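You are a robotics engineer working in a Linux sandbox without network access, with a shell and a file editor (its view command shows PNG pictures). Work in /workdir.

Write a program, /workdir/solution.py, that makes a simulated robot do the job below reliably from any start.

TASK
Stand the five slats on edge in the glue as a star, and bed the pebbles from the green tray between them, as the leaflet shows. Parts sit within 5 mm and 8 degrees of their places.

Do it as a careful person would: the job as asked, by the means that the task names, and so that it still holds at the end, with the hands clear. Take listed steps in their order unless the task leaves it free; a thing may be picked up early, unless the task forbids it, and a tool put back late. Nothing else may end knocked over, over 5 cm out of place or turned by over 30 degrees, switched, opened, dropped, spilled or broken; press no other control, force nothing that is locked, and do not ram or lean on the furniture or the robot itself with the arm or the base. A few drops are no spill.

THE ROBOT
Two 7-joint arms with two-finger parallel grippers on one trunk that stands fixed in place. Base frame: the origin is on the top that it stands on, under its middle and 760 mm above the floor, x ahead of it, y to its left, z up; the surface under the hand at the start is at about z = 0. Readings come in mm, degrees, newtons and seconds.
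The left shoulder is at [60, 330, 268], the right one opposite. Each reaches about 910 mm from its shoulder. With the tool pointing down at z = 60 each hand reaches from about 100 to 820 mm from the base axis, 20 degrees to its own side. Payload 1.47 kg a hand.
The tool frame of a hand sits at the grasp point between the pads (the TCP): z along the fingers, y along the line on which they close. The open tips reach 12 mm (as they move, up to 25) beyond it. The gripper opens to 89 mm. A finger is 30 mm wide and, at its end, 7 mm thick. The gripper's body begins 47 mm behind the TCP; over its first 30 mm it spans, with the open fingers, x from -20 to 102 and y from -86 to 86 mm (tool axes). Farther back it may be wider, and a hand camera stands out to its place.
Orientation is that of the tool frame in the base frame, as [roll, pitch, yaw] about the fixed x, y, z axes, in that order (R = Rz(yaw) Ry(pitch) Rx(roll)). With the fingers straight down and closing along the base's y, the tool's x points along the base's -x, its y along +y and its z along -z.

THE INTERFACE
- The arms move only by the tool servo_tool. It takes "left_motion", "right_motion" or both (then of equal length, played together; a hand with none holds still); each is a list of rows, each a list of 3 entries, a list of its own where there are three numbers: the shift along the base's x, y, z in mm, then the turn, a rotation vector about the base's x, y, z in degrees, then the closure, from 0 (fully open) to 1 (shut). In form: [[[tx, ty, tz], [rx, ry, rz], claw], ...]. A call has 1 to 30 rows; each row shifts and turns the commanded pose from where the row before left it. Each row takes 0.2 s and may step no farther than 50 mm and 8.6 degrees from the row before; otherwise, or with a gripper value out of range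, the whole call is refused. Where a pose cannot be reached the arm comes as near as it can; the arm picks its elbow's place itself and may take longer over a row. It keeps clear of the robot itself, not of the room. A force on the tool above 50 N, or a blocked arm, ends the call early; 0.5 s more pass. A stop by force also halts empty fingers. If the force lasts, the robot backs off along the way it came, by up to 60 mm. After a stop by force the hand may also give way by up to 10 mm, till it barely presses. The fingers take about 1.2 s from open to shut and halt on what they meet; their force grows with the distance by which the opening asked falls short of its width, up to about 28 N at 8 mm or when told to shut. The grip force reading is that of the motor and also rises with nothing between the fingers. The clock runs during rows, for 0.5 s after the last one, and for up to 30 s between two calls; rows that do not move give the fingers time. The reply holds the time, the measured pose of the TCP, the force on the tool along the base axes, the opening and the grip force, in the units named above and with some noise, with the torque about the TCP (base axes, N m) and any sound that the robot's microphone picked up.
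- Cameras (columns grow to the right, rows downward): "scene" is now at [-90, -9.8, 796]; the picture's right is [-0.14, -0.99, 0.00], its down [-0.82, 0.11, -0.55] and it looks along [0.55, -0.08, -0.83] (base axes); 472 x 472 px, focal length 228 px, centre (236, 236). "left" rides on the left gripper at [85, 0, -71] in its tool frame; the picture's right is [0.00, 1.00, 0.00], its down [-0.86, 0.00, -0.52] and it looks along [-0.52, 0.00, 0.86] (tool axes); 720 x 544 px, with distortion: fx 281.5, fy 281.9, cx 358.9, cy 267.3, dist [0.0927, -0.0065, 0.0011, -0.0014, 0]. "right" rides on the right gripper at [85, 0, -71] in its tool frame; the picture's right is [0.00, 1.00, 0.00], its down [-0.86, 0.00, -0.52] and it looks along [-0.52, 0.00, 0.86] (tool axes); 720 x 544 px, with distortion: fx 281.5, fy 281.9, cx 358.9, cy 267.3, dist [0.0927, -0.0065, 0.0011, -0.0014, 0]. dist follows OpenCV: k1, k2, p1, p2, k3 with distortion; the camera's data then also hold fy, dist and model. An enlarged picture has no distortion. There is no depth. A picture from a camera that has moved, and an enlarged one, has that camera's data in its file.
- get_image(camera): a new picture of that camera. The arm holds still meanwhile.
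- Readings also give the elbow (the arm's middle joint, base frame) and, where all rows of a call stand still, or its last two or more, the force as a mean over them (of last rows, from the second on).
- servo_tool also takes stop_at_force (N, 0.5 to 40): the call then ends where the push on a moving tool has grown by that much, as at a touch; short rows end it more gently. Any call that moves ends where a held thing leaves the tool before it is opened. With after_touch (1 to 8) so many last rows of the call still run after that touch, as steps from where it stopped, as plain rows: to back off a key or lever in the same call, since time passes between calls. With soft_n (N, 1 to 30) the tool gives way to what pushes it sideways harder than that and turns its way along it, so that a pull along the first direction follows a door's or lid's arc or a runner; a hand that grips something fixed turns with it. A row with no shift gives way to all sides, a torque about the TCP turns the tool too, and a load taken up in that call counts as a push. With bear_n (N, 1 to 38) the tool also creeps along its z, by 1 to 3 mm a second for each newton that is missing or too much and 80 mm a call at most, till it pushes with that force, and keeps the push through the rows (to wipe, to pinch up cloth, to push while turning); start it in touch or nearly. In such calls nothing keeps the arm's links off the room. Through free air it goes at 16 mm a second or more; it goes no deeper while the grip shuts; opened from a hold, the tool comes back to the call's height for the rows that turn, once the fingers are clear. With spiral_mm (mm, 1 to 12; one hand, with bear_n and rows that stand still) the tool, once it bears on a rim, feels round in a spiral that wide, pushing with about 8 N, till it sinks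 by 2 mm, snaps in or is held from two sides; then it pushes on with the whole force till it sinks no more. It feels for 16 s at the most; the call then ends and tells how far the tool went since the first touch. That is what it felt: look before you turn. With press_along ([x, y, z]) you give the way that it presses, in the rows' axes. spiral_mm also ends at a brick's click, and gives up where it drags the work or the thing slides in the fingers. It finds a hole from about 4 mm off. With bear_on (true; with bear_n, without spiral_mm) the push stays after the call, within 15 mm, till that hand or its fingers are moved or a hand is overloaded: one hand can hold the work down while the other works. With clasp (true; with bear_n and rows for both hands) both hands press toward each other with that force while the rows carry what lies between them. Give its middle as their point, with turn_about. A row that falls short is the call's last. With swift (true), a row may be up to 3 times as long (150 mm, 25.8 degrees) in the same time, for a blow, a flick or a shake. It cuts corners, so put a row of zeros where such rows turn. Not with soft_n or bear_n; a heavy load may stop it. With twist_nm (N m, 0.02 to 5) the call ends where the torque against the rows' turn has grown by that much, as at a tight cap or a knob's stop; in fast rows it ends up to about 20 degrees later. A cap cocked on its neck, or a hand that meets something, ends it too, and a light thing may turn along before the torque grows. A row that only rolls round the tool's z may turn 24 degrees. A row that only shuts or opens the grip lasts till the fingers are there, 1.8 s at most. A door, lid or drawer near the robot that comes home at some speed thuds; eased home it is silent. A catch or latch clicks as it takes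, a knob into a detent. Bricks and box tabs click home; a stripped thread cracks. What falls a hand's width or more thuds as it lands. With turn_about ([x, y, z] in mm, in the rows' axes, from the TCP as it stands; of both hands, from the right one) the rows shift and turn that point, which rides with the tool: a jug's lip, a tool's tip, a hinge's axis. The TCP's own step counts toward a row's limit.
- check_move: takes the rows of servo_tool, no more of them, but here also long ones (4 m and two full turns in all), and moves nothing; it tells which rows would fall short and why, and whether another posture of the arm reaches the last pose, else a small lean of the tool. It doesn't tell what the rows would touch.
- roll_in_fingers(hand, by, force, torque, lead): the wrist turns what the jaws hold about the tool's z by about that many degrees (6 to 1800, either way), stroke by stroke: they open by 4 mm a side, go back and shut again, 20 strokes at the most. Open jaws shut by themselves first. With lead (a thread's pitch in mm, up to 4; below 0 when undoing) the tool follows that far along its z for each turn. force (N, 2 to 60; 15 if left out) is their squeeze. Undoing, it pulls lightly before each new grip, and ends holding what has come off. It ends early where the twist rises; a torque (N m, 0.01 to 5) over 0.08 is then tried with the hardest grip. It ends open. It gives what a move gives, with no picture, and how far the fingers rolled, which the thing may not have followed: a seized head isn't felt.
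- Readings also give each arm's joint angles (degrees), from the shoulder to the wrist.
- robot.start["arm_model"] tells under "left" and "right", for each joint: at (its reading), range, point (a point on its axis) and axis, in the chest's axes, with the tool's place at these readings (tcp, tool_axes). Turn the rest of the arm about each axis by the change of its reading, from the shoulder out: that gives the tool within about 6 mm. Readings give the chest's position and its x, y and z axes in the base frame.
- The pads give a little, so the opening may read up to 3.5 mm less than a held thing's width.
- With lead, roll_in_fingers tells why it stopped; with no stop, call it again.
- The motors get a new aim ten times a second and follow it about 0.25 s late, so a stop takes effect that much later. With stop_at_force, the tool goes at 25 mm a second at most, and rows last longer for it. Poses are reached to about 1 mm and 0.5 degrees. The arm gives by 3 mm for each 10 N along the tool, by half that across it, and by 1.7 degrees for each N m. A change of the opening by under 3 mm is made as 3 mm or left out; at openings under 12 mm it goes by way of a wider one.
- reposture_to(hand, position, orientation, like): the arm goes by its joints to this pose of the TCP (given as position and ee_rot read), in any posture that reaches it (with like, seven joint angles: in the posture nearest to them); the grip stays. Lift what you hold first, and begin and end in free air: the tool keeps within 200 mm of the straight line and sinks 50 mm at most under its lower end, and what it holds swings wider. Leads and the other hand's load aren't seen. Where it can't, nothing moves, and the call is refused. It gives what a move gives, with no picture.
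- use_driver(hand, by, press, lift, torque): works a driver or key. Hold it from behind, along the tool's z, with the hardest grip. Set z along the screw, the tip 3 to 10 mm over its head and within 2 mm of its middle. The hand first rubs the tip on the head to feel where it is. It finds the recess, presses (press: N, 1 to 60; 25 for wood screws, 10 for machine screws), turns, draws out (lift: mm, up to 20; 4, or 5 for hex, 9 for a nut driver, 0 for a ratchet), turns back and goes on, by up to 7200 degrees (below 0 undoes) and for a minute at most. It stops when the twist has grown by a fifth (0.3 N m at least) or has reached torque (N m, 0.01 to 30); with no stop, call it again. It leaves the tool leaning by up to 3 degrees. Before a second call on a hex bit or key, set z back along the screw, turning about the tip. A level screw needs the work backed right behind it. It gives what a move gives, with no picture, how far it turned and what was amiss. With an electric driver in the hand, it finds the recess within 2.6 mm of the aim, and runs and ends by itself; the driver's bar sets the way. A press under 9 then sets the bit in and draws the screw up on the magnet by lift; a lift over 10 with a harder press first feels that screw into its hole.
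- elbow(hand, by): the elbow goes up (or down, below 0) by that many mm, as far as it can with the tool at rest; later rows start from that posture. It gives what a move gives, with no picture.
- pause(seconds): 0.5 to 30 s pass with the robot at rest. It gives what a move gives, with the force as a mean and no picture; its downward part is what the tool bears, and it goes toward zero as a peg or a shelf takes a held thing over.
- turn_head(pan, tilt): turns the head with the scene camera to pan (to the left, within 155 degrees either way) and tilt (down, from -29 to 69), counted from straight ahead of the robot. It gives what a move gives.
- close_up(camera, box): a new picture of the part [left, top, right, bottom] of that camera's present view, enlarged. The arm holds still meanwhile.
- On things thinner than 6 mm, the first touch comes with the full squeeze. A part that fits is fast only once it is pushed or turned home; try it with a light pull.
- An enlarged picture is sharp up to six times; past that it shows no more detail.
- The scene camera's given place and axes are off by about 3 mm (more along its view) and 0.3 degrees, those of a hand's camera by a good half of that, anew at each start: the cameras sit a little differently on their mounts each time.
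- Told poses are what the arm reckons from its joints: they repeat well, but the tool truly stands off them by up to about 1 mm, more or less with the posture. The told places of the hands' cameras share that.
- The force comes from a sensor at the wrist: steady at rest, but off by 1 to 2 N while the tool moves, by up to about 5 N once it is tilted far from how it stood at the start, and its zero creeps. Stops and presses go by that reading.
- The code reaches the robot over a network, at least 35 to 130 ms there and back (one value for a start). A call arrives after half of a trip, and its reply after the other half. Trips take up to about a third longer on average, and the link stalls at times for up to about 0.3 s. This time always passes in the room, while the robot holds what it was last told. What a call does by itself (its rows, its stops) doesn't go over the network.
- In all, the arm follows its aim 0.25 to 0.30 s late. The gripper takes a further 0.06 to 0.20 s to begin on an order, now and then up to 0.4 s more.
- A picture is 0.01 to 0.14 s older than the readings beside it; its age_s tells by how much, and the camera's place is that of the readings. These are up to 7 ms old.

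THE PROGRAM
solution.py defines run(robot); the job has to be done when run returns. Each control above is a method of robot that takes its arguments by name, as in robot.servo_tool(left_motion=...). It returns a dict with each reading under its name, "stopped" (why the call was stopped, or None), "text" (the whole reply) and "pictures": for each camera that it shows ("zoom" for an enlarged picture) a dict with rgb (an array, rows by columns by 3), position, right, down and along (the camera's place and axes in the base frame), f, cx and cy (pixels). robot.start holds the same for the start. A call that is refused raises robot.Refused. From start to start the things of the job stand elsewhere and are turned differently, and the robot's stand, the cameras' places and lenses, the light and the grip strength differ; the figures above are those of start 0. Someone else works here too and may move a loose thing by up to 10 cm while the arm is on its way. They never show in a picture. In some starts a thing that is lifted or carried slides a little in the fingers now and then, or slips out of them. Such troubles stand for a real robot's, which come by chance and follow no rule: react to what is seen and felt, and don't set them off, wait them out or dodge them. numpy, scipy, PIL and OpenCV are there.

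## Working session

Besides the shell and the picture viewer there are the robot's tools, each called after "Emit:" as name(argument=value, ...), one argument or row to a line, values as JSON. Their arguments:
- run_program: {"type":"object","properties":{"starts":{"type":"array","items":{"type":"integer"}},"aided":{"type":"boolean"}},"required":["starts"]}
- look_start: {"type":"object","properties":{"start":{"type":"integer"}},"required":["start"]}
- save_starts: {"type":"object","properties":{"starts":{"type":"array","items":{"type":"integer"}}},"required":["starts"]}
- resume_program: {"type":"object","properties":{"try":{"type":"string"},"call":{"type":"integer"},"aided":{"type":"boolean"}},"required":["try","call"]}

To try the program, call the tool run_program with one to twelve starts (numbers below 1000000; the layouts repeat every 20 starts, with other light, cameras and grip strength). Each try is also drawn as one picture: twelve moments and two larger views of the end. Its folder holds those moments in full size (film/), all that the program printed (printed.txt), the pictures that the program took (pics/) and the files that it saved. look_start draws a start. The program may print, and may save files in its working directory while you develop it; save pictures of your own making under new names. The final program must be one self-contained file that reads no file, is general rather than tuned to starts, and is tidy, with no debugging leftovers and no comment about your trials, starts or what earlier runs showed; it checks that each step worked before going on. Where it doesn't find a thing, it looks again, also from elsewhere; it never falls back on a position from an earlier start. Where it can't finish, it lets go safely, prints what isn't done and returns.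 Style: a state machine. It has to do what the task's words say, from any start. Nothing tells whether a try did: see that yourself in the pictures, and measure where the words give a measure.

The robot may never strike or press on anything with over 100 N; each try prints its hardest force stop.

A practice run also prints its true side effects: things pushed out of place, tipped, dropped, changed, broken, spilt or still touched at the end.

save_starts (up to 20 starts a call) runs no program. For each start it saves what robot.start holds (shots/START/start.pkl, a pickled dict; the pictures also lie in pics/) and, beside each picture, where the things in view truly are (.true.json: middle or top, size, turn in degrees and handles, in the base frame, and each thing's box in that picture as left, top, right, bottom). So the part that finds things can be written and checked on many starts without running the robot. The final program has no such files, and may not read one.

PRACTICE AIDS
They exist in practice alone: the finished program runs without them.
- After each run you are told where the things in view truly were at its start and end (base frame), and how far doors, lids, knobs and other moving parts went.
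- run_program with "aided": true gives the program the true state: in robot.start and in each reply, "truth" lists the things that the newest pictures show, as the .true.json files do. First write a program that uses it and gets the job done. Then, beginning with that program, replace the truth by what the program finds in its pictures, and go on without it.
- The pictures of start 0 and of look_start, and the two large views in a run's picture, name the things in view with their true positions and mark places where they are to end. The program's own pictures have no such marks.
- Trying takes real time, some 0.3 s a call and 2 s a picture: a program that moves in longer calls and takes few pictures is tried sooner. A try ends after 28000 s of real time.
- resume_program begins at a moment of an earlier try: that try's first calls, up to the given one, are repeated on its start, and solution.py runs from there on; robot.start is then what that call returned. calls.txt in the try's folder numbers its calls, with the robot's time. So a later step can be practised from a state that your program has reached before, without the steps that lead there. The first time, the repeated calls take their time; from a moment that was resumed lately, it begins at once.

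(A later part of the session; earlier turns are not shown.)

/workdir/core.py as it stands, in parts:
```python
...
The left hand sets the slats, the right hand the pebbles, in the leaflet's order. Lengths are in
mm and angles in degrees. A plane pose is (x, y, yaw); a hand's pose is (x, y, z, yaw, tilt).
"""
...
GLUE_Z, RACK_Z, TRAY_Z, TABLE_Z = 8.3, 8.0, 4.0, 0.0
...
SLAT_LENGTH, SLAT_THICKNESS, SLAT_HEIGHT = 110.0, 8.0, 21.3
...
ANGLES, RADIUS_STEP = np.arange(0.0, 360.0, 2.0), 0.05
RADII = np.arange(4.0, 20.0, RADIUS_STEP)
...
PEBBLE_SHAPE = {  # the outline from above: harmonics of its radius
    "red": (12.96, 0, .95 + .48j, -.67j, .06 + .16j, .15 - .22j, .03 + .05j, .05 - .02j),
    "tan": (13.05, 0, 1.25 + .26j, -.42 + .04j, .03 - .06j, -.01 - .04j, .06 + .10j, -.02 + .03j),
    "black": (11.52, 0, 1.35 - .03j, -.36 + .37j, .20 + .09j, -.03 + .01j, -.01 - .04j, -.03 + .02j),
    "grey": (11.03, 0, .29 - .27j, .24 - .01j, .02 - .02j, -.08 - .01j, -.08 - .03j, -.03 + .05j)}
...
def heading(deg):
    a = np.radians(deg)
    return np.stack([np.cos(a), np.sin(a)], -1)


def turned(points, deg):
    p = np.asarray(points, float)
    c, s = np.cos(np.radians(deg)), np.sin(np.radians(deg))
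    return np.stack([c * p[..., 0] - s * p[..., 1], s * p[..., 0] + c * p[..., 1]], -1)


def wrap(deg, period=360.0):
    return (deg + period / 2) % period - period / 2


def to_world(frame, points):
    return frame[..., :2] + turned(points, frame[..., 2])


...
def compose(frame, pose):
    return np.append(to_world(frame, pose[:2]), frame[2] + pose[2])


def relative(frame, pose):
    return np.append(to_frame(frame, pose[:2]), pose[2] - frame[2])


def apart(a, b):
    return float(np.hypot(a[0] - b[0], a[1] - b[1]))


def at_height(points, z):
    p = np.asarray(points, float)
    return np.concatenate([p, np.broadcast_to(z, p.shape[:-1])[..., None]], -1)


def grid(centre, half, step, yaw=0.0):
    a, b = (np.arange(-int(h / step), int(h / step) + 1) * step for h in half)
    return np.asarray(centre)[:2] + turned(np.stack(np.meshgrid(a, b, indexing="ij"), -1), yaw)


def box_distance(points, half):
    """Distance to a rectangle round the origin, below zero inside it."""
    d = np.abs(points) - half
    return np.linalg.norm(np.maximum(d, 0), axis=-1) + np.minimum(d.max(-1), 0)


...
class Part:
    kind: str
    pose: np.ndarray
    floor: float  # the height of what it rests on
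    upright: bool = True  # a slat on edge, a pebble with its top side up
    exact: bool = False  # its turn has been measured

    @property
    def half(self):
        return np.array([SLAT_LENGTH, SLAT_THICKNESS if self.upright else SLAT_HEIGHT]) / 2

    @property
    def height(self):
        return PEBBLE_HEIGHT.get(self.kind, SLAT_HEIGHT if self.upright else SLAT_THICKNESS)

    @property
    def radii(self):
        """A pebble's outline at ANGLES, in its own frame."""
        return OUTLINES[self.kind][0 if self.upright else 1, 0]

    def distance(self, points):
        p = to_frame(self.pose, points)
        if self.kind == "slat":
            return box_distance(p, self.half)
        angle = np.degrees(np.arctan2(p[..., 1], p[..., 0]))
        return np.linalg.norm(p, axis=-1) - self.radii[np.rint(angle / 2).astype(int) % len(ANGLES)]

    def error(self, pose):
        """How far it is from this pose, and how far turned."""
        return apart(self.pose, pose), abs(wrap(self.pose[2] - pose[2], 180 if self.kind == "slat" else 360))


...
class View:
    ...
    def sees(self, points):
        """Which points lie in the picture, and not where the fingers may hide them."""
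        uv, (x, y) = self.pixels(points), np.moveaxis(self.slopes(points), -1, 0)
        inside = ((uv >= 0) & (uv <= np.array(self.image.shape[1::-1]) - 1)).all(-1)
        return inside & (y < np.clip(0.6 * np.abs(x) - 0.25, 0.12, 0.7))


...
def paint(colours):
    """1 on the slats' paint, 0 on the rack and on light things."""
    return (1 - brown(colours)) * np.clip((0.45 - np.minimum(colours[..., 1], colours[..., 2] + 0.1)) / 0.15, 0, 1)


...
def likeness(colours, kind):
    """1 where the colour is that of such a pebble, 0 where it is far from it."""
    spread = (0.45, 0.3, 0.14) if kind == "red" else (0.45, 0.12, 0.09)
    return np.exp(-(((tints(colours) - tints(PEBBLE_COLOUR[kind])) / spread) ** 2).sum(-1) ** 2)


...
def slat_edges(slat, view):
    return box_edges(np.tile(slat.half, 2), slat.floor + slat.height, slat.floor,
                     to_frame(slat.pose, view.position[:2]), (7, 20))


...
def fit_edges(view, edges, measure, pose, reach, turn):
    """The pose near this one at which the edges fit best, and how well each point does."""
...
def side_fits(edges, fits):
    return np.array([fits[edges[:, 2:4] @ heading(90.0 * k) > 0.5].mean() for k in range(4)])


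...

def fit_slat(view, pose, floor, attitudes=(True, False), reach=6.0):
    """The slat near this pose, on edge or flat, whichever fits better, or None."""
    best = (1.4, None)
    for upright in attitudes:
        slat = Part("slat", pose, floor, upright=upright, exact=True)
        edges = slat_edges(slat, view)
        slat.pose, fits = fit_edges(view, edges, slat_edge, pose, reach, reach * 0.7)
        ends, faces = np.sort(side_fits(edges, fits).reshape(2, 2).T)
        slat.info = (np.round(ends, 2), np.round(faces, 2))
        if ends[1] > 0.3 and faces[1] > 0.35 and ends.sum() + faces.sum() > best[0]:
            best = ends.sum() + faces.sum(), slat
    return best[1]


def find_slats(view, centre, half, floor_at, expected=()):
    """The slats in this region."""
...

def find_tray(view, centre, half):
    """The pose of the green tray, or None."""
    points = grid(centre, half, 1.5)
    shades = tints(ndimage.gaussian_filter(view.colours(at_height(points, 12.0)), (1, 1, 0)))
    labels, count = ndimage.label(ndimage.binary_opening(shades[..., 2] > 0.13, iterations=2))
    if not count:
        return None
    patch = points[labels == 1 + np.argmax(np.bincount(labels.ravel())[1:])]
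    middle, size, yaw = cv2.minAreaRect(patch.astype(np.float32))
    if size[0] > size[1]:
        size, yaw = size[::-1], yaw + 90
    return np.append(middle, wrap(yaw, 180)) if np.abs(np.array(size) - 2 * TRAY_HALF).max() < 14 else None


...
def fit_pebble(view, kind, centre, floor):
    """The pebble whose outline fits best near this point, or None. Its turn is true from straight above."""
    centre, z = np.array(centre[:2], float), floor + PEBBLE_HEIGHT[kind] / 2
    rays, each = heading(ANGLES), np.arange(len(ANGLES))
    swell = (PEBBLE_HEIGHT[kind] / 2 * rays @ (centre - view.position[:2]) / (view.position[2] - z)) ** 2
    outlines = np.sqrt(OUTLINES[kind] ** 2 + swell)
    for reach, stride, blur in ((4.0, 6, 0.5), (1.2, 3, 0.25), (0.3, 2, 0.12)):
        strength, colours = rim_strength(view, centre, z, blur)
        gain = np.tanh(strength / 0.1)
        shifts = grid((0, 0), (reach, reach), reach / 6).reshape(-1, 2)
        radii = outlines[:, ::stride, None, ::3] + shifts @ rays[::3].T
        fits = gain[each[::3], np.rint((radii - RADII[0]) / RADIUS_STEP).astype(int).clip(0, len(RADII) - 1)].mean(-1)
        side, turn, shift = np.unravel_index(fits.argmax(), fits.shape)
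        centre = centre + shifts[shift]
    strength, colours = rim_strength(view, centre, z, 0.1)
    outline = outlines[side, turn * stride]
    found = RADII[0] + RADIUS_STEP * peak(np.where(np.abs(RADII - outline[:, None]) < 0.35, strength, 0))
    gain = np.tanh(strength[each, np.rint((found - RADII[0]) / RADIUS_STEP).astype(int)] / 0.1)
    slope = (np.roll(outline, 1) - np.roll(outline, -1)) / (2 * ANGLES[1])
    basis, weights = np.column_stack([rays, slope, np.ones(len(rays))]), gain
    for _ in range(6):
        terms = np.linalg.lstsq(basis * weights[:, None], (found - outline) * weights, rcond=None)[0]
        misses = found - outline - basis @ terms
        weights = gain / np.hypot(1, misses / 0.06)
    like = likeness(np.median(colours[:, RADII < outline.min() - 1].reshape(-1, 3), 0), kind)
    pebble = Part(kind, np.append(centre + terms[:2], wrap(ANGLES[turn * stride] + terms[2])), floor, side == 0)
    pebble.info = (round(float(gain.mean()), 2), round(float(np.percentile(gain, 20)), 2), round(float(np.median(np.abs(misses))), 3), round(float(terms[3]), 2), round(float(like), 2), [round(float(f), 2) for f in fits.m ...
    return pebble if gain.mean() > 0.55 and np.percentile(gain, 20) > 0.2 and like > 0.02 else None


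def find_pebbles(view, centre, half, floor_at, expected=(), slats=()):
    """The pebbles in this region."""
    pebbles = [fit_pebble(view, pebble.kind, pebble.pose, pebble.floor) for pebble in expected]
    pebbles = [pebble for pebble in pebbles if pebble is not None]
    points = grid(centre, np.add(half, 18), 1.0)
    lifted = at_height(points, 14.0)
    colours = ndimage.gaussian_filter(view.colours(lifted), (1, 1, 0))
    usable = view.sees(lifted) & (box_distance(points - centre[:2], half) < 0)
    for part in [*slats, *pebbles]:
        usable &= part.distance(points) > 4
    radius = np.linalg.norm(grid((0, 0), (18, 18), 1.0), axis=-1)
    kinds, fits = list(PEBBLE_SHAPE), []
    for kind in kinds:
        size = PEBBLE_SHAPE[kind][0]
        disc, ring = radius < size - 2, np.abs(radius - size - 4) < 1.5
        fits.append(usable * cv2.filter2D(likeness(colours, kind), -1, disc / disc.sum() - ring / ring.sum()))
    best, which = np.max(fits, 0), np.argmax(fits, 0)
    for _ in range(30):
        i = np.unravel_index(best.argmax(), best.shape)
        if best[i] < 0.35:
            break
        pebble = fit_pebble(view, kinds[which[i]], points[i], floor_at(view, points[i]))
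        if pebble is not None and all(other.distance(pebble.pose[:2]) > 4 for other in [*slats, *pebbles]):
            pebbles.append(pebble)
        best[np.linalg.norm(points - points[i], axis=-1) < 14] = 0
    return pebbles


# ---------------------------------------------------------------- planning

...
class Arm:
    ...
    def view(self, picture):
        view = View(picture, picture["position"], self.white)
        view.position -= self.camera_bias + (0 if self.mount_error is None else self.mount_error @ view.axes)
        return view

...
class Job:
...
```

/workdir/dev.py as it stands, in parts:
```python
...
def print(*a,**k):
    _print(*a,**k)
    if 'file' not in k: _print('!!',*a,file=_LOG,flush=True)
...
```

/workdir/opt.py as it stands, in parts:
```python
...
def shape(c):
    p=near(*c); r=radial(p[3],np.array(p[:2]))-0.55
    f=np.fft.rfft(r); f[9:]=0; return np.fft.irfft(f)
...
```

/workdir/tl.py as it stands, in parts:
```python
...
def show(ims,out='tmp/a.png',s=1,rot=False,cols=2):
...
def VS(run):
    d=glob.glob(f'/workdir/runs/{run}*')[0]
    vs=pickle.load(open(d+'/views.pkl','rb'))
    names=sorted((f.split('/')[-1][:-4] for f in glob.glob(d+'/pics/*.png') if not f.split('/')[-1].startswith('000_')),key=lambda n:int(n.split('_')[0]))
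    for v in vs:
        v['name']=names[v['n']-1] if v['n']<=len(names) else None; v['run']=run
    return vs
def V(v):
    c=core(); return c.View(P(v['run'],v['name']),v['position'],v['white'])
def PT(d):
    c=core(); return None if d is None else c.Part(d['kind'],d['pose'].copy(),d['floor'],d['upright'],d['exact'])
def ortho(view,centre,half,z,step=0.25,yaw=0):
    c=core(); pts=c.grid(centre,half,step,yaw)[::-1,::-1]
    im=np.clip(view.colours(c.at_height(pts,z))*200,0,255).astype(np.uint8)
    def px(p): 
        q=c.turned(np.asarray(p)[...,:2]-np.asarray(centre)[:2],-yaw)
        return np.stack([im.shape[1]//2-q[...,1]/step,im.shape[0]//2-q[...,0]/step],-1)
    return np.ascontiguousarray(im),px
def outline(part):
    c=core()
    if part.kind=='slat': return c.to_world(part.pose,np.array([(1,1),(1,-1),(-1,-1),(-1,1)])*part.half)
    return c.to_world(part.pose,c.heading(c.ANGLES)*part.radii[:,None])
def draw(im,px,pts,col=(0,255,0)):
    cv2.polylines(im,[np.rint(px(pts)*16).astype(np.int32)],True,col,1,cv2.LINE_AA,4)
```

```bash
cd /workdir && cat > t8.py <<'E'
from tl import *
import core as c
class J: 
    floor_at=c.Job.floor_at
for run in sys.argv[1:]:
    vs=VS(run); lo=[]
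    for k,v in enumerate(vs):
        if not v['name'] or v['state'] not in('review','find') or v['position'][2]<290: continue
        if v['state']=='find' and v['side']=='right': continue
        x=v['ctx']; view=V(v); j=J(); j.board=x['board']; j.tray=x['tray']
        known=[PT(p) for p in x['on_board'] if p['kind']=='slat']
        if v['state']=='review': sl=c.find_slats(view,x['board'],(90,90),j.floor_at,known)
        else: sl=c.find_slats(view,view.position[:2],(130,150),j.floor_at)
        T=[t for t in v['truth'] if 'slat' in t['name']]
        for s in sl:
            d=min([c.apart(t['centre'],s.pose) for t in T]+[99])
            sc=s.info[0].sum()+s.info[1].sum()
            if d>2.5 or not s.upright or sc<2.4: print(run,v['name'],v['state'],np.round(s.pose,1),s.floor,s.upright,'d %.1f'%d,'sc %.2f'%sc,s.info)
            else: lo.append(sc)
    print(run,'ok',len(lo),min(lo))
E
python t8.py 014_start3 015_start7 015_start5 015_start4 | cut -c1-190
```

```text
014_start3 085_zoom find [386.5 275.4  25.2] 8.0 True d 56.1 sc 1.63 (array([0.02, 0.62], dtype=float32), array([0.48, 0.51], dtype=float32))
014_start3 100_zoom review [327.7  43.9 166.3] 0.0 True d 10.8 sc 2.28 (array([0.14, 0.95], dtype=float32), array([0.22, 0.97], dtype=float32))
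014_start3 100_zoom review [376.8  42.9 169.1] 0.0 False d 54.0 sc 1.45 (array([0.07, 0.35], dtype=float32), array([0.46, 0.57], dtype=float32))
014_start3 103_zoom find [324.3  53.2 168.8] 0.0 False d 0.9 sc 3.70 (array([0.94, 0.96], dtype=float32), array([0.85, 0.95], dtype=float32))
014_start3 103_zoom find [390.5 -20.6  39.8] 8.3 True d 22.8 sc 2.26 (array([0.33, 0.71], dtype=float32), array([0.44, 0.78], dtype=float32))
014_start3 103_zoom find [355.9 -26.9  91.5] 8.3 True d 19.1 sc 2.07 (array([0.13, 0.88], dtype=float32), array([0.51, 0.55], dtype=float32))
014_start3 103_zoom find [377.6  31.6 161.2] 0.0 True d 48.3 sc 1.57 (array([0.38, 0.39], dtype=float32), array([0.26, 0.54], dtype=float32))
014_start3 109_zoom review [339.9  50.1 168.5] 0.0 False d 16.4 sc 2.19 (array([0.02, 0.43], dtype=float32), array([0.83, 0.91], dtype=float32))
014_start3 109_zoom review [376.5  28.8 161. ] 8.3 True d 46.9 sc 1.40 (array([0.33, 0.34], dtype=float32), array([0.18, 0.55], dtype=float32))
014_start3 111_zoom find [324.6  53.2 168.8] 0.0 False d 1.0 sc 3.17 (array([0.68, 0.95], dtype=float32), array([0.69, 0.85], dtype=float32))
014_start3 111_zoom find [329.9  65.9 169.7] 0.0 True d 13.3 sc 2.27 (array([0.22, 0.95], dtype=float32), array([0.18, 0.92], dtype=float32))
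014_start3 111_zoom find [387.7 275.7  25.2] 8.0 True d 57.3 sc 1.48 (array([0.02, 0.56], dtype=float32), array([0.44, 0.46], dtype=float32))
014_start3 111_zoom find [285.9 226.7  25.4] 8.0 True d 55.7 sc 1.71 (array([0.01, 0.74], dtype=float32), array([0.46, 0.5 ], dtype=float32))
014_start3 115_zoom review [339.9  50.1 168.7] 0.0 False d 16.4 sc 2.22 (array([0.02, 0.45], dtype=float32), array([0.83, 0.92], dtype=float32))
014_start3 115_zoom review [376.   28.7 161.6] 8.3 True d 47.2 sc 1.48 (array([0.34, 0.37], dtype=float32), array([0.21, 0.56], dtype=float32))
014_start3 118_zoom find [324.6  53.  168.7] 0.0 False d 1.2 sc 3.14 (array([0.67, 0.95], dtype=float32), array([0.66, 0.86], dtype=float32))
014_start3 118_zoom find [329.6  64.5 169.4] 0.0 True d 11.9 sc 2.28 (array([0.23, 0.94], dtype=float32), array([0.16, 0.95], dtype=float32))
014_start3 118_zoom find [386.4 274.8  25.2] 8.0 True d 55.7 sc 1.62 (array([0.02, 0.61], dtype=float32), array([0.48, 0.51], dtype=float32))
014_start3 121_zoom review [340.   50.4 168.7] 0.0 False d 16.4 sc 2.19 (array([0.02, 0.43], dtype=float32), array([0.83, 0.91], dtype=float32))
014_start3 124_zoom find [324.7  53.9 168.7] 0.0 False d 0.7 sc 3.14 (array([0.65, 0.95], dtype=float32), array([0.68, 0.86], dtype=float32))
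014_start3 124_zoom find [329.9  66.  170. ] 0.0 True d 13.4 sc 2.25 (array([0.2 , 0.95], dtype=float32), array([0.17, 0.93], dtype=float32))
014_start3 124_zoom find [386.3 275.7  25.5] 8.0 True d 56.0 sc 1.63 (array([0.02, 0.61], dtype=float32), array([0.48, 0.52], dtype=float32))
014_start3 127_zoom review [327.6  43.1 165.3] 0.0 True d 11.5 sc 2.41 (array([0.25, 0.95], dtype=float32), array([0.24, 0.97], dtype=float32))
014_start3 127_zoom review [376.3  43.1 169.5] 0.0 False d 53.5 sc 1.55 (array([0.15, 0.33], dtype=float32), array([0.48, 0.59], dtype=float32))
014_start3 130_zoom find [325.1  53.2 168.8] 0.0 False d 1.4 sc 3.19 (array([0.71, 0.95], dtype=float32), array([0.67, 0.86], dtype=float32))
014_start3 130_zoom find [330.3  65.7 169.8] 0.0 True d 13.3 sc 2.26 (array([0.21, 0.95], dtype=float32), array([0.18, 0.92], dtype=float32))
014_start3 133_zoom review [340.1  50.  168.5] 0.0 False d 16.5 sc 2.19 (array([0.03, 0.43], dtype=float32), array([0.82, 0.91], dtype=float32))
014_start3 135_zoom find [324.9  53.3 168.7] 0.0 False d 1.2 sc 3.18 (array([0.71, 0.95], dtype=float32), array([0.66, 0.86], dtype=float32))
014_start3 135_zoom find [330.   65.6 169.4] 0.0 True d 13.1 sc 2.26 (array([0.21, 0.95], dtype=float32), array([0.17, 0.93], dtype=float32))
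014_start3 135_zoom find [386.4 275.2  25.4] 8.0 True d 56.0 sc 1.63 (array([0.02, 0.62], dtype=float32), array([0.48, 0.51], dtype=float32))
014_start3 139_zoom review [339.9  50.2 168.5] 0.0 False d 16.4 sc 2.18 (array([0.02, 0.43], dtype=float32), array([0.83, 0.9 ], dtype=float32))
014_start3 141_zoom find [324.6  53.5 168.9] 0.0 False d 0.8 sc 3.20 (array([0.71, 0.95], dtype=float32), array([0.69, 0.85], dtype=float32))
014_start3 141_zoom find [329.9  66.2 169.4] 0.0 True d 13.6 sc 2.25 (array([0.2 , 0.96], dtype=float32), array([0.17, 0.92], dtype=float32))
014_start3 145_zoom review [325.   53.  168.6] 0.0 False d 1.4 sc 3.78 (array([0.96, 0.96], dtype=float32), array([0.9 , 0.96], dtype=float32))
014_start3 147_zoom find [324.7  53.  169.2] 0.0 False d 1.2 sc 3.19 (array([0.7 , 0.95], dtype=float32), array([0.68, 0.86], dtype=float32))
014_start3 147_zoom find [329.7  64.5 169.3] 0.0 True d 12.0 sc 2.29 (array([0.24, 0.95], dtype=float32), array([0.16, 0.94], dtype=float32))
014_start3 ok 45 3.12
015_start7 057_zoom find [401.  235.   15.7] 8.0 True d 58.2 sc 1.65 (array([0.02, 0.69], dtype=float32), array([0.44, 0.5 ], dtype=float32))
015_start7 057_zoom find [289.  202.7  15.7] 8.0 True d 58.3 sc 1.66 (array([0.02, 0.73], dtype=float32), array([0.43, 0.48], dtype=float32))
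015_start7 107_zoom find [398.9 234.8  16.1] 8.0 True d 56.1 sc 1.76 (array([0.02, 0.75], dtype=float32), array([0.48, 0.51], dtype=float32))
015_start7 107_zoom find [412.  197.2  16.2] 8.0 True d 58.3 sc 1.41 (array([0.02, 0.49], dtype=float32), array([0.43, 0.47], dtype=float32))
015_start7 130_zoom find [399.1 234.5  15.7] 8.0 True d 56.2 sc 1.67 (array([0.02, 0.69], dtype=float32), array([0.47, 0.49], dtype=float32))
015_start7 154_zoom find [398.3 234.6  16.2] 8.0 True d 55.5 sc 1.74 (array([0.02, 0.73], dtype=float32), array([0.48, 0.51], dtype=float32))
015_start7 154_zoom find [285.7 201.4  16.2] 8.0 True d 61.9 sc 1.66 (array([0.02, 0.76], dtype=float32), array([0.42, 0.46], dtype=float32))
015_start7 162_zoom find [398.5 234.5  16. ] 8.0 True d 55.7 sc 1.75 (array([0.02, 0.73], dtype=float32), array([0.48, 0.52], dtype=float32))
015_start7 504_zoom review [379.3 -96.7  92.2] 8.3 False d 22.3 sc 1.58 (array([0.42, 0.46], dtype=float32), array([0.34, 0.36], dtype=float32))
015_start7 552_zoom review [379.7 -96.1  92.3] 8.3 False d 21.7 sc 1.56 (array([0.35, 0.51], dtype=float32), array([0.34, 0.36], dtype=float32))
015_start7 552_zoom review [336.  -96.4  90.3] 8.3 False d 22.0 sc 1.92 (array([0.56, 0.62], dtype=float32), array([0.36, 0.38], dtype=float32))
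015_start7 578_zoom review [379.8 -96.4  91.5] 8.3 False d 21.8 sc 1.51 (array([0.27, 0.49], dtype=float32), array([0.36, 0.39], dtype=float32))
015_start7 578_zoom review [336.4 -96.7  90.5] 8.3 False d 21.7 sc 1.92 (array([0.56, 0.6 ], dtype=float32), array([0.33, 0.43], dtype=float32))
015_start7 603_zoom review [384.2 -95.7  92.3] 8.3 True d 26.3 sc 1.63 (array([0.3 , 0.66], dtype=float32), array([0.19, 0.48], dtype=float32))
015_start7 603_zoom review [336.3 -96.5  90. ] 8.3 False d 21.7 sc 1.93 (array([0.54, 0.65], dtype=float32), array([0.36, 0.38], dtype=float32))
015_start7 629_zoom review [379.7 -95.8  92.3] 8.3 False d 21.7 sc 1.50 (array([0.3, 0.5], dtype=float32), array([0.34, 0.36], dtype=float32))
015_start7 629_zoom review [336.6 -96.2  90.3] 8.3 False d 21.4 sc 1.90 (array([0.53, 0.59], dtype=float32), array([0.33, 0.45], dtype=float32))
015_start7 656_zoom review [380.  -95.6  92.2] 8.3 False d 22.0 sc 1.53 (array([0.34, 0.5 ], dtype=float32), array([0.33, 0.36], dtype=float32))
015_start7 656_zoom review [332.2 -93.8  90.7] 8.3 True d 25.9 sc 1.50 (array([0.13, 0.66], dtype=float32), array([0.3 , 0.41], dtype=float32))
015_start7 ok 112 2.51
015_start5 032_zoom find [446.8 133.2  -2. ] 8.0 True d 61.8 sc 1.51 (array([0.03, 0.7 ], dtype=float32), array([0.32, 0.46], dtype=float32))
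015_start5 057_zoom find [444.  213.6 177.9] 8.0 True d 56.0 sc 1.41 (array([0.04, 0.38], dtype=float32), array([0.49, 0.5 ], dtype=float32))
015_start5 057_zoom find [451.2 253.4  -2.6] 8.0 True d 62.3 sc 1.61 (array([0.03, 0.65], dtype=float32), array([0.44, 0.49], dtype=float32))
015_start5 057_zoom find [447.8 133.5  -1.6] 8.0 True d 62.8 sc 1.56 (array([0.03, 0.69], dtype=float32), array([0.36, 0.48], dtype=float32))
015_start5 084_zoom find [443.8 213.5 177.9] 8.0 True d 55.8 sc 1.50 (array([0.03, 0.49], dtype=float32), array([0.48, 0.5 ], dtype=float32))
015_start5 084_zoom find [450.2 253.3 177.9] 8.0 True d 61.3 sc 1.60 (array([0.02, 0.66], dtype=float32), array([0.44, 0.48], dtype=float32))
015_start5 109_zoom find [444.  213.2 177.6] 8.0 True d 56.0 sc 1.40 (array([0.03, 0.38], dtype=float32), array([0.49, 0.5 ], dtype=float32))
015_start5 109_zoom find [452.3 253.1 177.6] 8.0 True d 63.3 sc 1.52 (array([0.03, 0.63], dtype=float32), array([0.41, 0.45], dtype=float32))
015_start5 135_zoom find [451.2 253.2 177.6] 8.0 True d 62.2 sc 1.59 (array([0.04, 0.62], dtype=float32), array([0.44, 0.49], dtype=float32))
015_start5 471_zoom review [335.5 -44.7  89.4] 8.3 False d 22.5 sc 1.87 (array([0.5 , 0.62], dtype=float32), array([0.35, 0.4 ], dtype=float32))
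015_start5 471_zoom review [349.6 -49.  112.2] 8.3 True d 8.9 sc 1.42 (array([0.21, 0.55], dtype=float32), array([0.27, 0.39], dtype=float32))
015_start5 519_zoom review [335.4 -44.3  89.7] 8.3 False d 22.7 sc 1.78 (array([0.47, 0.56], dtype=float32), array([0.34, 0.41], dtype=float32))
015_start5 519_zoom review [378.2 -41.9  92.8] 8.3 False d 20.6 sc 1.54 (array([0.31, 0.5 ], dtype=float32), array([0.36, 0.37], dtype=float32))
015_start5 545_zoom review [335.  -44.9  89.6] 8.3 False d 23.0 sc 1.88 (array([0.52, 0.62], dtype=float32), array([0.35, 0.39], dtype=float32))
015_start5 545_zoom review [381.3 -46.3  90.1] 8.3 True d 23.3 sc 1.77 (array([0.52, 0.52], dtype=float32), array([0.28, 0.45], dtype=float32))
015_start5 545_zoom review [381.5 -46.5  90.5] 8.3 True d 23.5 sc 1.67 (array([0.45, 0.51], dtype=float32), array([0.27, 0.44], dtype=float32))
015_start5 570_zoom review [335.6 -44.1  89.7] 8.3 False d 22.5 sc 1.82 (array([0.53, 0.54], dtype=float32), array([0.35, 0.4 ], dtype=float32))
015_start5 570_zoom review [382.  -45.   90.4] 8.3 True d 24.0 sc 1.65 (array([0.4 , 0.59], dtype=float32), array([0.25, 0.41], dtype=float32))
015_start5 570_zoom review [383.  -44.6  91.7] 8.3 True d 25.0 sc 1.64 (array([0.43, 0.56], dtype=float32), array([0.21, 0.44], dtype=float32))
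015_start5 570_zoom review [372.1 -46.6  92.5] 8.3 True d 14.1 sc 1.55 (array([0.4 , 0.54], dtype=float32), array([0.21, 0.4 ], dtype=float32))
015_start5 596_zoom review [335.6 -45.6  89.6] 8.3 False d 22.4 sc 1.77 (array([0.4 , 0.62], dtype=float32), array([0.34, 0.41], dtype=float32))
015_start5 596_zoom review [378.7 -45.6  92.2] 8.3 False d 20.7 sc 1.63 (array([0.36, 0.51], dtype=float32), array([0.37, 0.39], dtype=float32))
015_start5 596_zoom review [378.7 -45.6  92.2] 8.3 False d 20.7 sc 1.63 (array([0.36, 0.51], dtype=float32), array([0.37, 0.39], dtype=float32))
015_start5 596_zoom review [378.3 -43.4  92. ] 8.3 False d 20.5 sc 1.54 (array([0.36, 0.4 ], dtype=float32), array([0.33, 0.45], dtype=float32))
015_start5 623_zoom review [335.6 -44.9  89.6] 8.3 False d 22.5 sc 1.88 (array([0.5 , 0.63], dtype=float32), array([0.36, 0.39], dtype=float32))
015_start5 623_zoom review [381.5 -41.6  90.4] 8.3 True d 24.0 sc 1.53 (array([0.12, 0.73], dtype=float32), array([0.28, 0.4 ], dtype=float32))
015_start5 623_zoom review [378.2 -43.   92.2] 8.3 False d 20.5 sc 1.56 (array([0.36, 0.4 ], dtype=float32), array([0.34, 0.46], dtype=float32))
015_start5 623_zoom review [378.4 -42.8  92.2] 8.3 False d 20.7 sc 1.53 (array([0.31, 0.41], dtype=float32), array([0.38, 0.43], dtype=float32))
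015_start5 ok 105 2.4299998
015_start4 037_zoom find [267.8 100.4   6.5] 8.0 True d 63.6 sc 1.50 (array([0.  , 0.73], dtype=float32), array([0.36, 0.41], dtype=float32))
015_start4 037_zoom find [257.8 219.7   7.4] 8.0 True d 59.6 sc 1.47 (array([0.01, 0.53], dtype=float32), array([0.44, 0.49], dtype=float32))
015_start4 ok 90 2.81
```

```bash
cd /workdir && cat > t7.py <<'E'
from tl import *
import core as c
from collections import defaultdict
for run in sys.argv[1:]:
    vs=VS(run); G=defaultdict(list)
    for v in vs:
        if v['state'] in('review',) and v['side']=='right' and v['position'][2]>290 and v['position'][2]<400 and v['name']:
            view=V(v); x=v['ctx']
            known=[PT(p) for p in x['on_board']]
            sl=[p for p in known if p.kind=='slat']; kp=[p for p in known if p.kind!='slat']
            pb=c.find_pebbles(view,x['board'],(105,105),lambda v,p:8.3,[],sl)
            for k in kp:
                if not any(c.apart(p.pose,k.pose)<4 and p.kind==k.kind for p in pb): print(v['name'],'missed',k.kind,np.round(c.relative(x['board'],k.pose)))
            for p in pb:
                real=any(c.apart(p.pose,k.pose)<4 and p.kind==k.kind for k in kp)
                G[p.kind,real].append(p.info[:5])
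    for k,a in G.items(): a=np.array(a); print(run,k,len(a),'min',a.min(0),'max',a.max(0))
E
python t7.py 015_start5 015_start7| head -90
```

```text
519_zoom missed black [ -23.  -43. -105.]
519_zoom missed black [-20.  44. -74.]
545_zoom missed black [ 21. -43. -75.]
545_zoom missed black [ -23.  -43. -105.]
545_zoom missed black [-20.  44. -74.]
545_zoom missed black [  21.   44. -104.]
570_zoom missed black [ 21. -44. -75.]
570_zoom missed black [ -23.  -43. -105.]
570_zoom missed black [-20.  44. -74.]
570_zoom missed black [  22.   44. -104.]
596_zoom missed black [ 21. -43. -75.]
596_zoom missed black [ -23.  -43. -105.]
596_zoom missed black [-20.  44. -74.]
596_zoom missed black [  21.   44. -104.]
623_zoom missed black [ 21. -44. -75.]
623_zoom missed black [ -23.  -43. -105.]
623_zoom missed black [-20.  44. -74.]
623_zoom missed black [  22.   44. -104.]
015_start5 ('red', True) 27 min [ 1.     1.     0.021 -0.28   0.95 ] max [ 1.     1.     0.058 -0.22   1.   ]
015_start5 ('tan', True) 42 min [ 0.89   0.82   0.022 -0.29   0.99 ] max [0.93  0.9   0.147 0.29  1.   ]
015_start5 ('black', True) 8 min [ 0.98   0.98   0.045 -0.14   0.98 ] max [ 1.     1.     0.085 -0.09   1.   ]
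015_start5 ('grey', False) 4 min [ 0.65   0.22   0.124 -0.24   0.61 ] max [ 0.66   0.25   0.212 -0.1    0.64 ]
015_start5 ('grey', True) 10 min [ 0.83   0.75   0.082 -0.13   0.94 ] max [0.9   0.85  0.105 0.16  1.   ]
552_zoom missed black [ 21. -44. -76.]
552_zoom missed black [  21.   44. -104.]
578_zoom missed black [ 21. -44. -76.]
578_zoom missed black [-21.  43. -74.]
578_zoom missed black [  21.   44. -104.]
578_zoom missed black [ -23.  -44. -104.]
603_zoom missed black [ 21. -44. -76.]
603_zoom missed black [-21.  43. -74.]
603_zoom missed black [  21.   44. -104.]
603_zoom missed black [ -23.  -44. -104.]
629_zoom missed black [ 21. -44. -76.]
629_zoom missed black [-21.  43. -74.]
629_zoom missed black [  21.   44. -104.]
629_zoom missed black [ -23.  -44. -104.]
656_zoom missed black [ 21. -44. -76.]
656_zoom missed black [-21.  43. -74.]
656_zoom missed black [  21.   44. -104.]
656_zoom missed black [ -23.  -44. -104.]
015_start7 ('red', True) 27 min [ 1.     1.     0.021 -0.28   0.99 ] max [ 1.     1.     0.073 -0.21   1.   ]
015_start7 ('grey', False) 14 min [ 0.59   0.2    0.052 -0.29   0.03 ] max [0.74  0.56  0.266 0.17  0.69 ]
015_start7 ('tan', True) 42 min [ 0.89   0.84   0.022 -0.29   0.99 ] max [0.93  0.91  0.142 0.27  1.   ]
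015_start7 ('black', True) 8 min [ 0.98   0.98   0.037 -0.19   0.99 ] max [ 0.99   0.99   0.071 -0.13   1.   ]
015_start7 ('grey', True) 10 min [ 0.82   0.75   0.068 -0.09   0.99 ] max [0.87  0.81  0.107 0.18  1.   ]
```

```bash
cd /workdir && cp core.py tmp/core_015.py && python - <<'E'
import re
s=open('core.py').read()
def rep(a,b,n=1):
    global s
    assert s.count(a)>=1,a
    s=s.replace(a,b) if n==0 else s.replace(a,b,n)
def between(a,b,new):
    global s
    i=s.index(a); j=s.index(b,i) if b else len(s)
    s=s[:i]+new+s[j:]

rep("a hand's pose is (x, y, z, yaw, tilt).","a hand's pose is (x, y, z, yaw, tilt, roll).")
rep("""    exact: bool = False  # its turn has been measured
""","""    exact: bool = False  # its turn has been measured
    fit: float = 1.0  # how well its outline showed in the picture, from 0 to 1
""")
rep('''    def error(self, pose):''','''    def outline(self):
        if self.kind == "slat":
            return to_world(self.pose, np.linspace(np.array([-1, 1]) * self.half, self.half, 23)[:, None]
                            * [(1, 1), (1, -1)]).reshape(-1, 2)
        return to_world(self.pose, heading(ANGLES[::5]) * self.radii[::5, None])

    def gap(self, other):
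        """The distance between two parts, below zero where they overlap."""
        return min(self.distance(other.outline()).min(), self.distance(other.pose[:2]))

    def error(self, pose):''')

between("def fit_slat(","def find_tray(",'''def distinct(parts):
    """The parts without those that overlap one that fits better."""
    kept = []
    for part in sorted(parts, key=lambda part: -part.fit):
        if all(part.gap(other) > -3 or part.kind == other.kind == "slat" and part.error(other.pose)[1] > 25
               for other in kept):
            kept.append(part)
    return kept


def fit_slat(view, slat, reach):
    """The slat, moved to where its edges fit best."""
    edges = slat_edges(slat, view)
    pose, fits = fit_edges(view, edges, slat_edge, slat.pose, reach, reach * 0.7)
    sides = side_fits(edges, fits)
    return replace(slat, pose=pose, exact=True, fit=min(sides.mean(), sides.min() + 0.3))


def find_slats(view, centre, half, floor_at, expected=(), least=0.6):
    """The slats in this region, on edge or flat."""
    slats = [seen for slat in expected if (seen := fit_slat(view, slat, 4.0)).fit > 0.5]
    points = grid(centre, np.add(half, 60), 2.0)
    lifted = at_height(points, GLUE_Z + SLAT_HEIGHT - 4)
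    painted = (paint(view.colours(lifted)) * view.sees(lifted)).astype(np.float32)
    for slat in slats:
        painted[slat.distance(points) < 3] = 0
    cell = grid((0, 0), (60, 60), 2.0)
    yaws = np.arange(0.0, 180.0, 3.0)
    fits = []
    for yaw in yaws:
        u, v = np.abs(np.moveaxis(turned(cell, -yaw), -1, 0))
        middle, flanks = ((u < 52) & (np.abs(v - shift) < 3.5) for shift in (0, 17))
        fits.append(cv2.filter2D(painted, -1, middle / middle.sum() - flanks / flanks.sum()))
    fits = np.array(fits) * (box_distance(points - centre[:2], half) < 0)
    best, turn = fits.max(0), yaws[fits.argmax(0)]
    for _ in range(12):
        i = np.unravel_index(best.argmax(), best.shape)
        if best[i] < 0.3:
            break
        pose = np.append(points[i], turn[i])
        floor = floor_at(view, pose)
        slat = max((fit_slat(view, Part("slat", compose(pose, (along, 0, 0)), floor, upright), 8.0)
                    for along in (-14, 0, 14) for upright in (True, False)), key=lambda slat: slat.fit)
        if slat.fit > least:
            slats.append(slat)
            best[slat.distance(points) < 5] = 0
        best[Part("slat", pose, floor).distance(points) < 5] = 0
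    return distinct(slats)


''')

rep('''"""The pebble whose outline fits best near this point, or None. Its turn is true from straight above."""''',
    '''"""The pebble whose outline fits best near this point. Its turn is true only from straight above."""''')
between("    like = likeness(np.median(colours","# ---------------------------------------------------------------- planning",'''    like = likeness(np.median(colours[:, RADII < outline.min() - 1].reshape(-1, 3), 0), kind)
    pose = np.append(centre + terms[:2], wrap(ANGLES[turn * stride] + terms[2]))
    pebble = Part(kind, pose, floor, side == 0, np.median(np.abs(misses)) < 0.055, np.percentile(gain, 20) * (like > 0.02))
    pebble.info = (round(float(gain.mean()), 2), round(float(np.percentile(gain, 20)), 2), round(float(np.median(np.abs(misses))), 3), round(float(terms[3]), 2), round(float(like), 2), [round(float(f), 2) for f in fits.max((1, 2))])
    return pebble


def find_pebbles(view, centre, half, floor_at, expected=(), slats=(), least=0.62):
    """The pebbles in this region."""
    pebbles = [seen for pebble in expected
               if (seen := fit_pebble(view, pebble.kind, pebble.pose, pebble.floor)).fit > 0.5]
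    points = grid(centre, np.add(half, 18), 1.0)
    lifted = at_height(points, 14.0)
    colours = ndimage.gaussian_filter(view.colours(lifted), (1, 1, 0))
    free = np.min([part.distance(points) for part in [*slats, *pebbles]] + [np.full(points.shape[:2], 99.0)], 0)
    usable = view.sees(lifted) & (box_distance(points - centre[:2], half) < 0) & (free > 5)
    radius = np.linalg.norm(grid((0, 0), (18, 18), 1.0), axis=-1)
    for kind, (size, *_) in PEBBLE_SHAPE.items():
        disc, ring = radius < size - 2, np.abs(radius - size - 4) < 1.5
        like = likeness(colours, kind)
        fits = usable * (cv2.filter2D(like, -1, disc / disc.sum()) - cv2.filter2D(like * (free > 4), -1, ring / ring.sum()))
        for _ in range(8):
            point = points.reshape(-1, 2)[fits.argmax()]
            if fits.max() < 0.35:
                break
            pebble = fit_pebble(view, kind, point, floor_at(view, point))
            if pebble.fit > least:
                pebbles.append(pebble)
            fits[np.linalg.norm(points - point, axis=-1) < 14] = 0
    return [replace(pebble, exact=False) for pebble in distinct(pebbles)]


''')
open('core.py','w').write(s)
E
cat > t8.py <<'E'
from tl import *
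import core as c,time
from collections import defaultdict
class J: 
    floor_at=c.Job.floor_at
for run in sys.argv[1:]:
    vs=VS(run); lo=[]; G=defaultdict(list); t0=time.time(); n=0
    for k,v in enumerate(vs):
        if not v['name'] or v['state'] not in('review','find') or not 400>v['position'][2]>290: continue
        x=v['ctx']; view=V(v); j=J(); j.board=x['board']; j.tray=x['tray']; n+=1
        if v['state']=='find' and v['side']=='right':
            pb=c.find_pebbles(view,x['tray'],c.TRAY_HALF+5,j.floor_at); G['tray'].append(len(pb)); continue
        known=[PT(p) for p in x['on_board'] if p['kind']=='slat']
        if v['state']=='review': sl=c.find_slats(view,x['board'],(115,115),j.floor_at,known if k%2 else [],0.5)
        else: sl=c.find_slats(view,view.position[:2],(130,150),j.floor_at,least=0.5)
        T=[t for t in v['truth'] if 'slat' in t['name']]
        for s in sl:
            d=min([c.apart(t['centre'],s.pose) for t in T]+[99])
            if d>2.5 or s.fit<0.6: print(run,v['name'],v['state'],np.round(s.pose,1),s.floor,s.upright,'d %.1f'%d,'fit %.2f'%s.fit)
            else: lo.append(s.fit)
        if v['state']=='review':
            for p in known:
                if not any(c.apart(p.pose,s.pose)<4 for s in sl): print(v['name'],'missed slat',np.round(p.pose),k%2)
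            kp=[PT(p) for p in x['on_board'] if p['kind']!='slat']
            pb=c.find_pebbles(view,x['board'],(105,105),j.floor_at,[],known,0.4)
            for q in kp:
                if not any(c.apart(p.pose,q.pose)<4 and p.kind==q.kind for p in pb): print(v['name'],'missed',q.kind,np.round(c.relative(x['board'],q.pose)))
            for p in pb: G[p.kind,any(c.apart(p.pose,q.pose)<4 and p.kind==q.kind for q in kp)].append(p.fit)
    print(run,'ok',len(lo),min(lo),'s/view',(time.time()-t0)/n)
    for k,a in G.items(): print('   ',k,a if k=='tray' else (len(a),round(min(a),2),round(max(a),2)))
E
python t8.py 014_start3 015_start7 015_start5 | cut -c1-190
```

```text
014_start3 103_zoom find [390.8 -20.2  39.7] 8.3 True d 22.3 fit 0.57
014_start3 ok 62 0.6326614 s/view 2.185987017371438
    ('black', False) (2, np.float64(0.41), np.float64(0.44))
015_start7 162_zoom find [286.1 264.8   2.1] 0.0 True d 74.6 fit 0.50
552_zoom missed slat [379. -97.  92.] 1
552_zoom missed black [ 21. -44. -76.]
552_zoom missed black [  21.   44. -104.]
578_zoom missed slat [379. -96.  92.] 1
578_zoom missed slat [336. -96.  90.] 1
578_zoom missed black [ 21. -44. -76.]
578_zoom missed black [-21.  43. -74.]
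578_zoom missed black [  21.   44. -104.]
578_zoom missed black [ -23.  -44. -104.]
603_zoom missed slat [380. -96.  91.] 1
603_zoom missed slat [337. -97.  90.] 1
603_zoom missed black [ 21. -44. -76.]
603_zoom missed black [-21.  43. -74.]
603_zoom missed black [  21.   44. -104.]
603_zoom missed black [ -23.  -44. -104.]
629_zoom missed slat [380. -96.  92.] 1
629_zoom missed slat [336. -97.  90.] 1
629_zoom missed black [ 21. -44. -76.]
629_zoom missed black [-21.  43. -74.]
629_zoom missed black [  21.   44. -104.]
629_zoom missed black [ -23.  -44. -104.]
656_zoom missed slat [380. -96.  92.] 1
656_zoom missed slat [337. -96.  90.] 1
656_zoom missed black [ 21. -44. -76.]
656_zoom missed black [-21.  43. -74.]
656_zoom missed black [  21.   44. -104.]
656_zoom missed black [ -23.  -44. -104.]
015_start7 ok 112 0.6025009 s/view 2.466611370127252
    tray [14, 13, 13, 12, 11, 10, 9, 9, 8, 7, 7, 6, 5, 5, 4, 3, 2, 1]
    ('red', True) (27, np.float64(1.0), np.float64(1.0))
    ('tan', True) (42, np.float64(0.84), np.float64(0.91))
    ('black', True) (8, np.float64(0.98), np.float64(0.99))
    ('black', False) (2, np.float64(0.43), np.float64(0.49))
    ('grey', False) (1, np.float64(0.5), np.float64(0.5))
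    ('grey', True) (10, np.float64(0.75), np.float64(0.81))
015_start5 032_zoom find [378.5 103.5  -1.8] 8.0 True d 10.1 fit 0.67
015_start5 032_zoom find [385.9 143.1  -1.7] 8.0 True d 8.1 fit 0.51
015_start5 109_zoom find [286.7 315.4   1.9] 0.0 True d 99.0 fit 0.57
519_zoom missed slat [336. -45.  90.] 1
519_zoom missed black [ -23.  -43. -105.]
519_zoom missed black [-20.  44. -74.]
545_zoom missed slat [335. -46.  90.] 1
545_zoom missed slat [383. -45.  91.] 1
545_zoom missed slat [378. -45.  92.] 1
545_zoom missed black [ 21. -43. -75.]
545_zoom missed black [ -23.  -43. -105.]
545_zoom missed black [-20.  44. -74.]
545_zoom missed black [  21.   44. -104.]
570_zoom missed slat [335. -45.  90.] 1
570_zoom missed slat [377. -46.  91.] 1
570_zoom missed slat [378. -45.  92.] 1
570_zoom missed black [ 21. -44. -75.]
570_zoom missed black [ -23.  -43. -105.]
570_zoom missed black [-20.  44. -74.]
570_zoom missed black [  22.   44. -104.]
596_zoom missed slat [336. -44.  90.] 1
596_zoom missed slat [383. -45.  92.] 1
596_zoom missed slat [383. -47.  92.] 1
596_zoom missed slat [378. -44.  92.] 1
596_zoom missed black [ 21. -43. -75.]
596_zoom missed black [ -23.  -43. -105.]
596_zoom missed black [-20.  44. -74.]
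596_zoom missed black [  21.   44. -104.]
623_zoom missed slat [335. -46.  89.] 1
623_zoom missed slat [382. -47.  90.] 1
623_zoom missed slat [379. -45.  92.] 1
623_zoom missed slat [379. -45.  92.] 1
623_zoom missed black [ 21. -44. -75.]
623_zoom missed black [ -23.  -43. -105.]
623_zoom missed black [-20.  44. -74.]
623_zoom missed black [  22.   44. -104.]
015_start5 ok 103 0.61381114 s/view 2.2504373572089453
    tray [14, 13, 13, 12, 11, 10, 9, 9, 8, 7, 7, 6, 5, 5, 4, 3, 2, 1]
    ('red', True) (27, np.float64(1.0), np.float64(1.0))
    ('tan', True) (42, np.float64(0.82), np.float64(0.9))
    ('black', True) (8, np.float64(0.98), np.float64(1.0))
    ('black', False) (1, np.float64(0.55), np.float64(0.55))
    ('grey', True) (10, np.float64(0.75), np.float64(0.85))
```

```bash
cd /workdir && cat > t9.py <<'E'
from tl import *
import core as c
class J: floor_at=c.Job.floor_at
ims=[]
for run,name in (('015_start5','032_zoom'),('015_start5','109_zoom')):
    v=[v for v in VS(run) if v['name']==name][0]; x=v['ctx']; view=V(v); j=J(); j.board=x['board']; j.tray=None
    sl=c.find_slats(view,view.position[:2],(130,150),j.floor_at,least=0.45)
    im,px=ortho(view,view.position[:2],(150,170),29,0.5)
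    for s in sl: draw(im,px,outline(s)); print(np.round(s.pose,1),s.upright,round(s.fit,2))
    ims.append(im)
show(ims)
E
python t9.py
```

```text
[389.4 255.5  -1.5] True 0.92
[387.2 174.9  -2. ] True 0.91
[388.1 215.6  -1.9] True 0.9
[378.5 103.5  -1.8] True 0.67
[385.9 143.1  -1.7] True 0.51
[389.3 255.1  -1.8] True 0.92
[387.9 215.4  -2. ] True 0.87
[286.7 315.4   1.9] True 0.57
```

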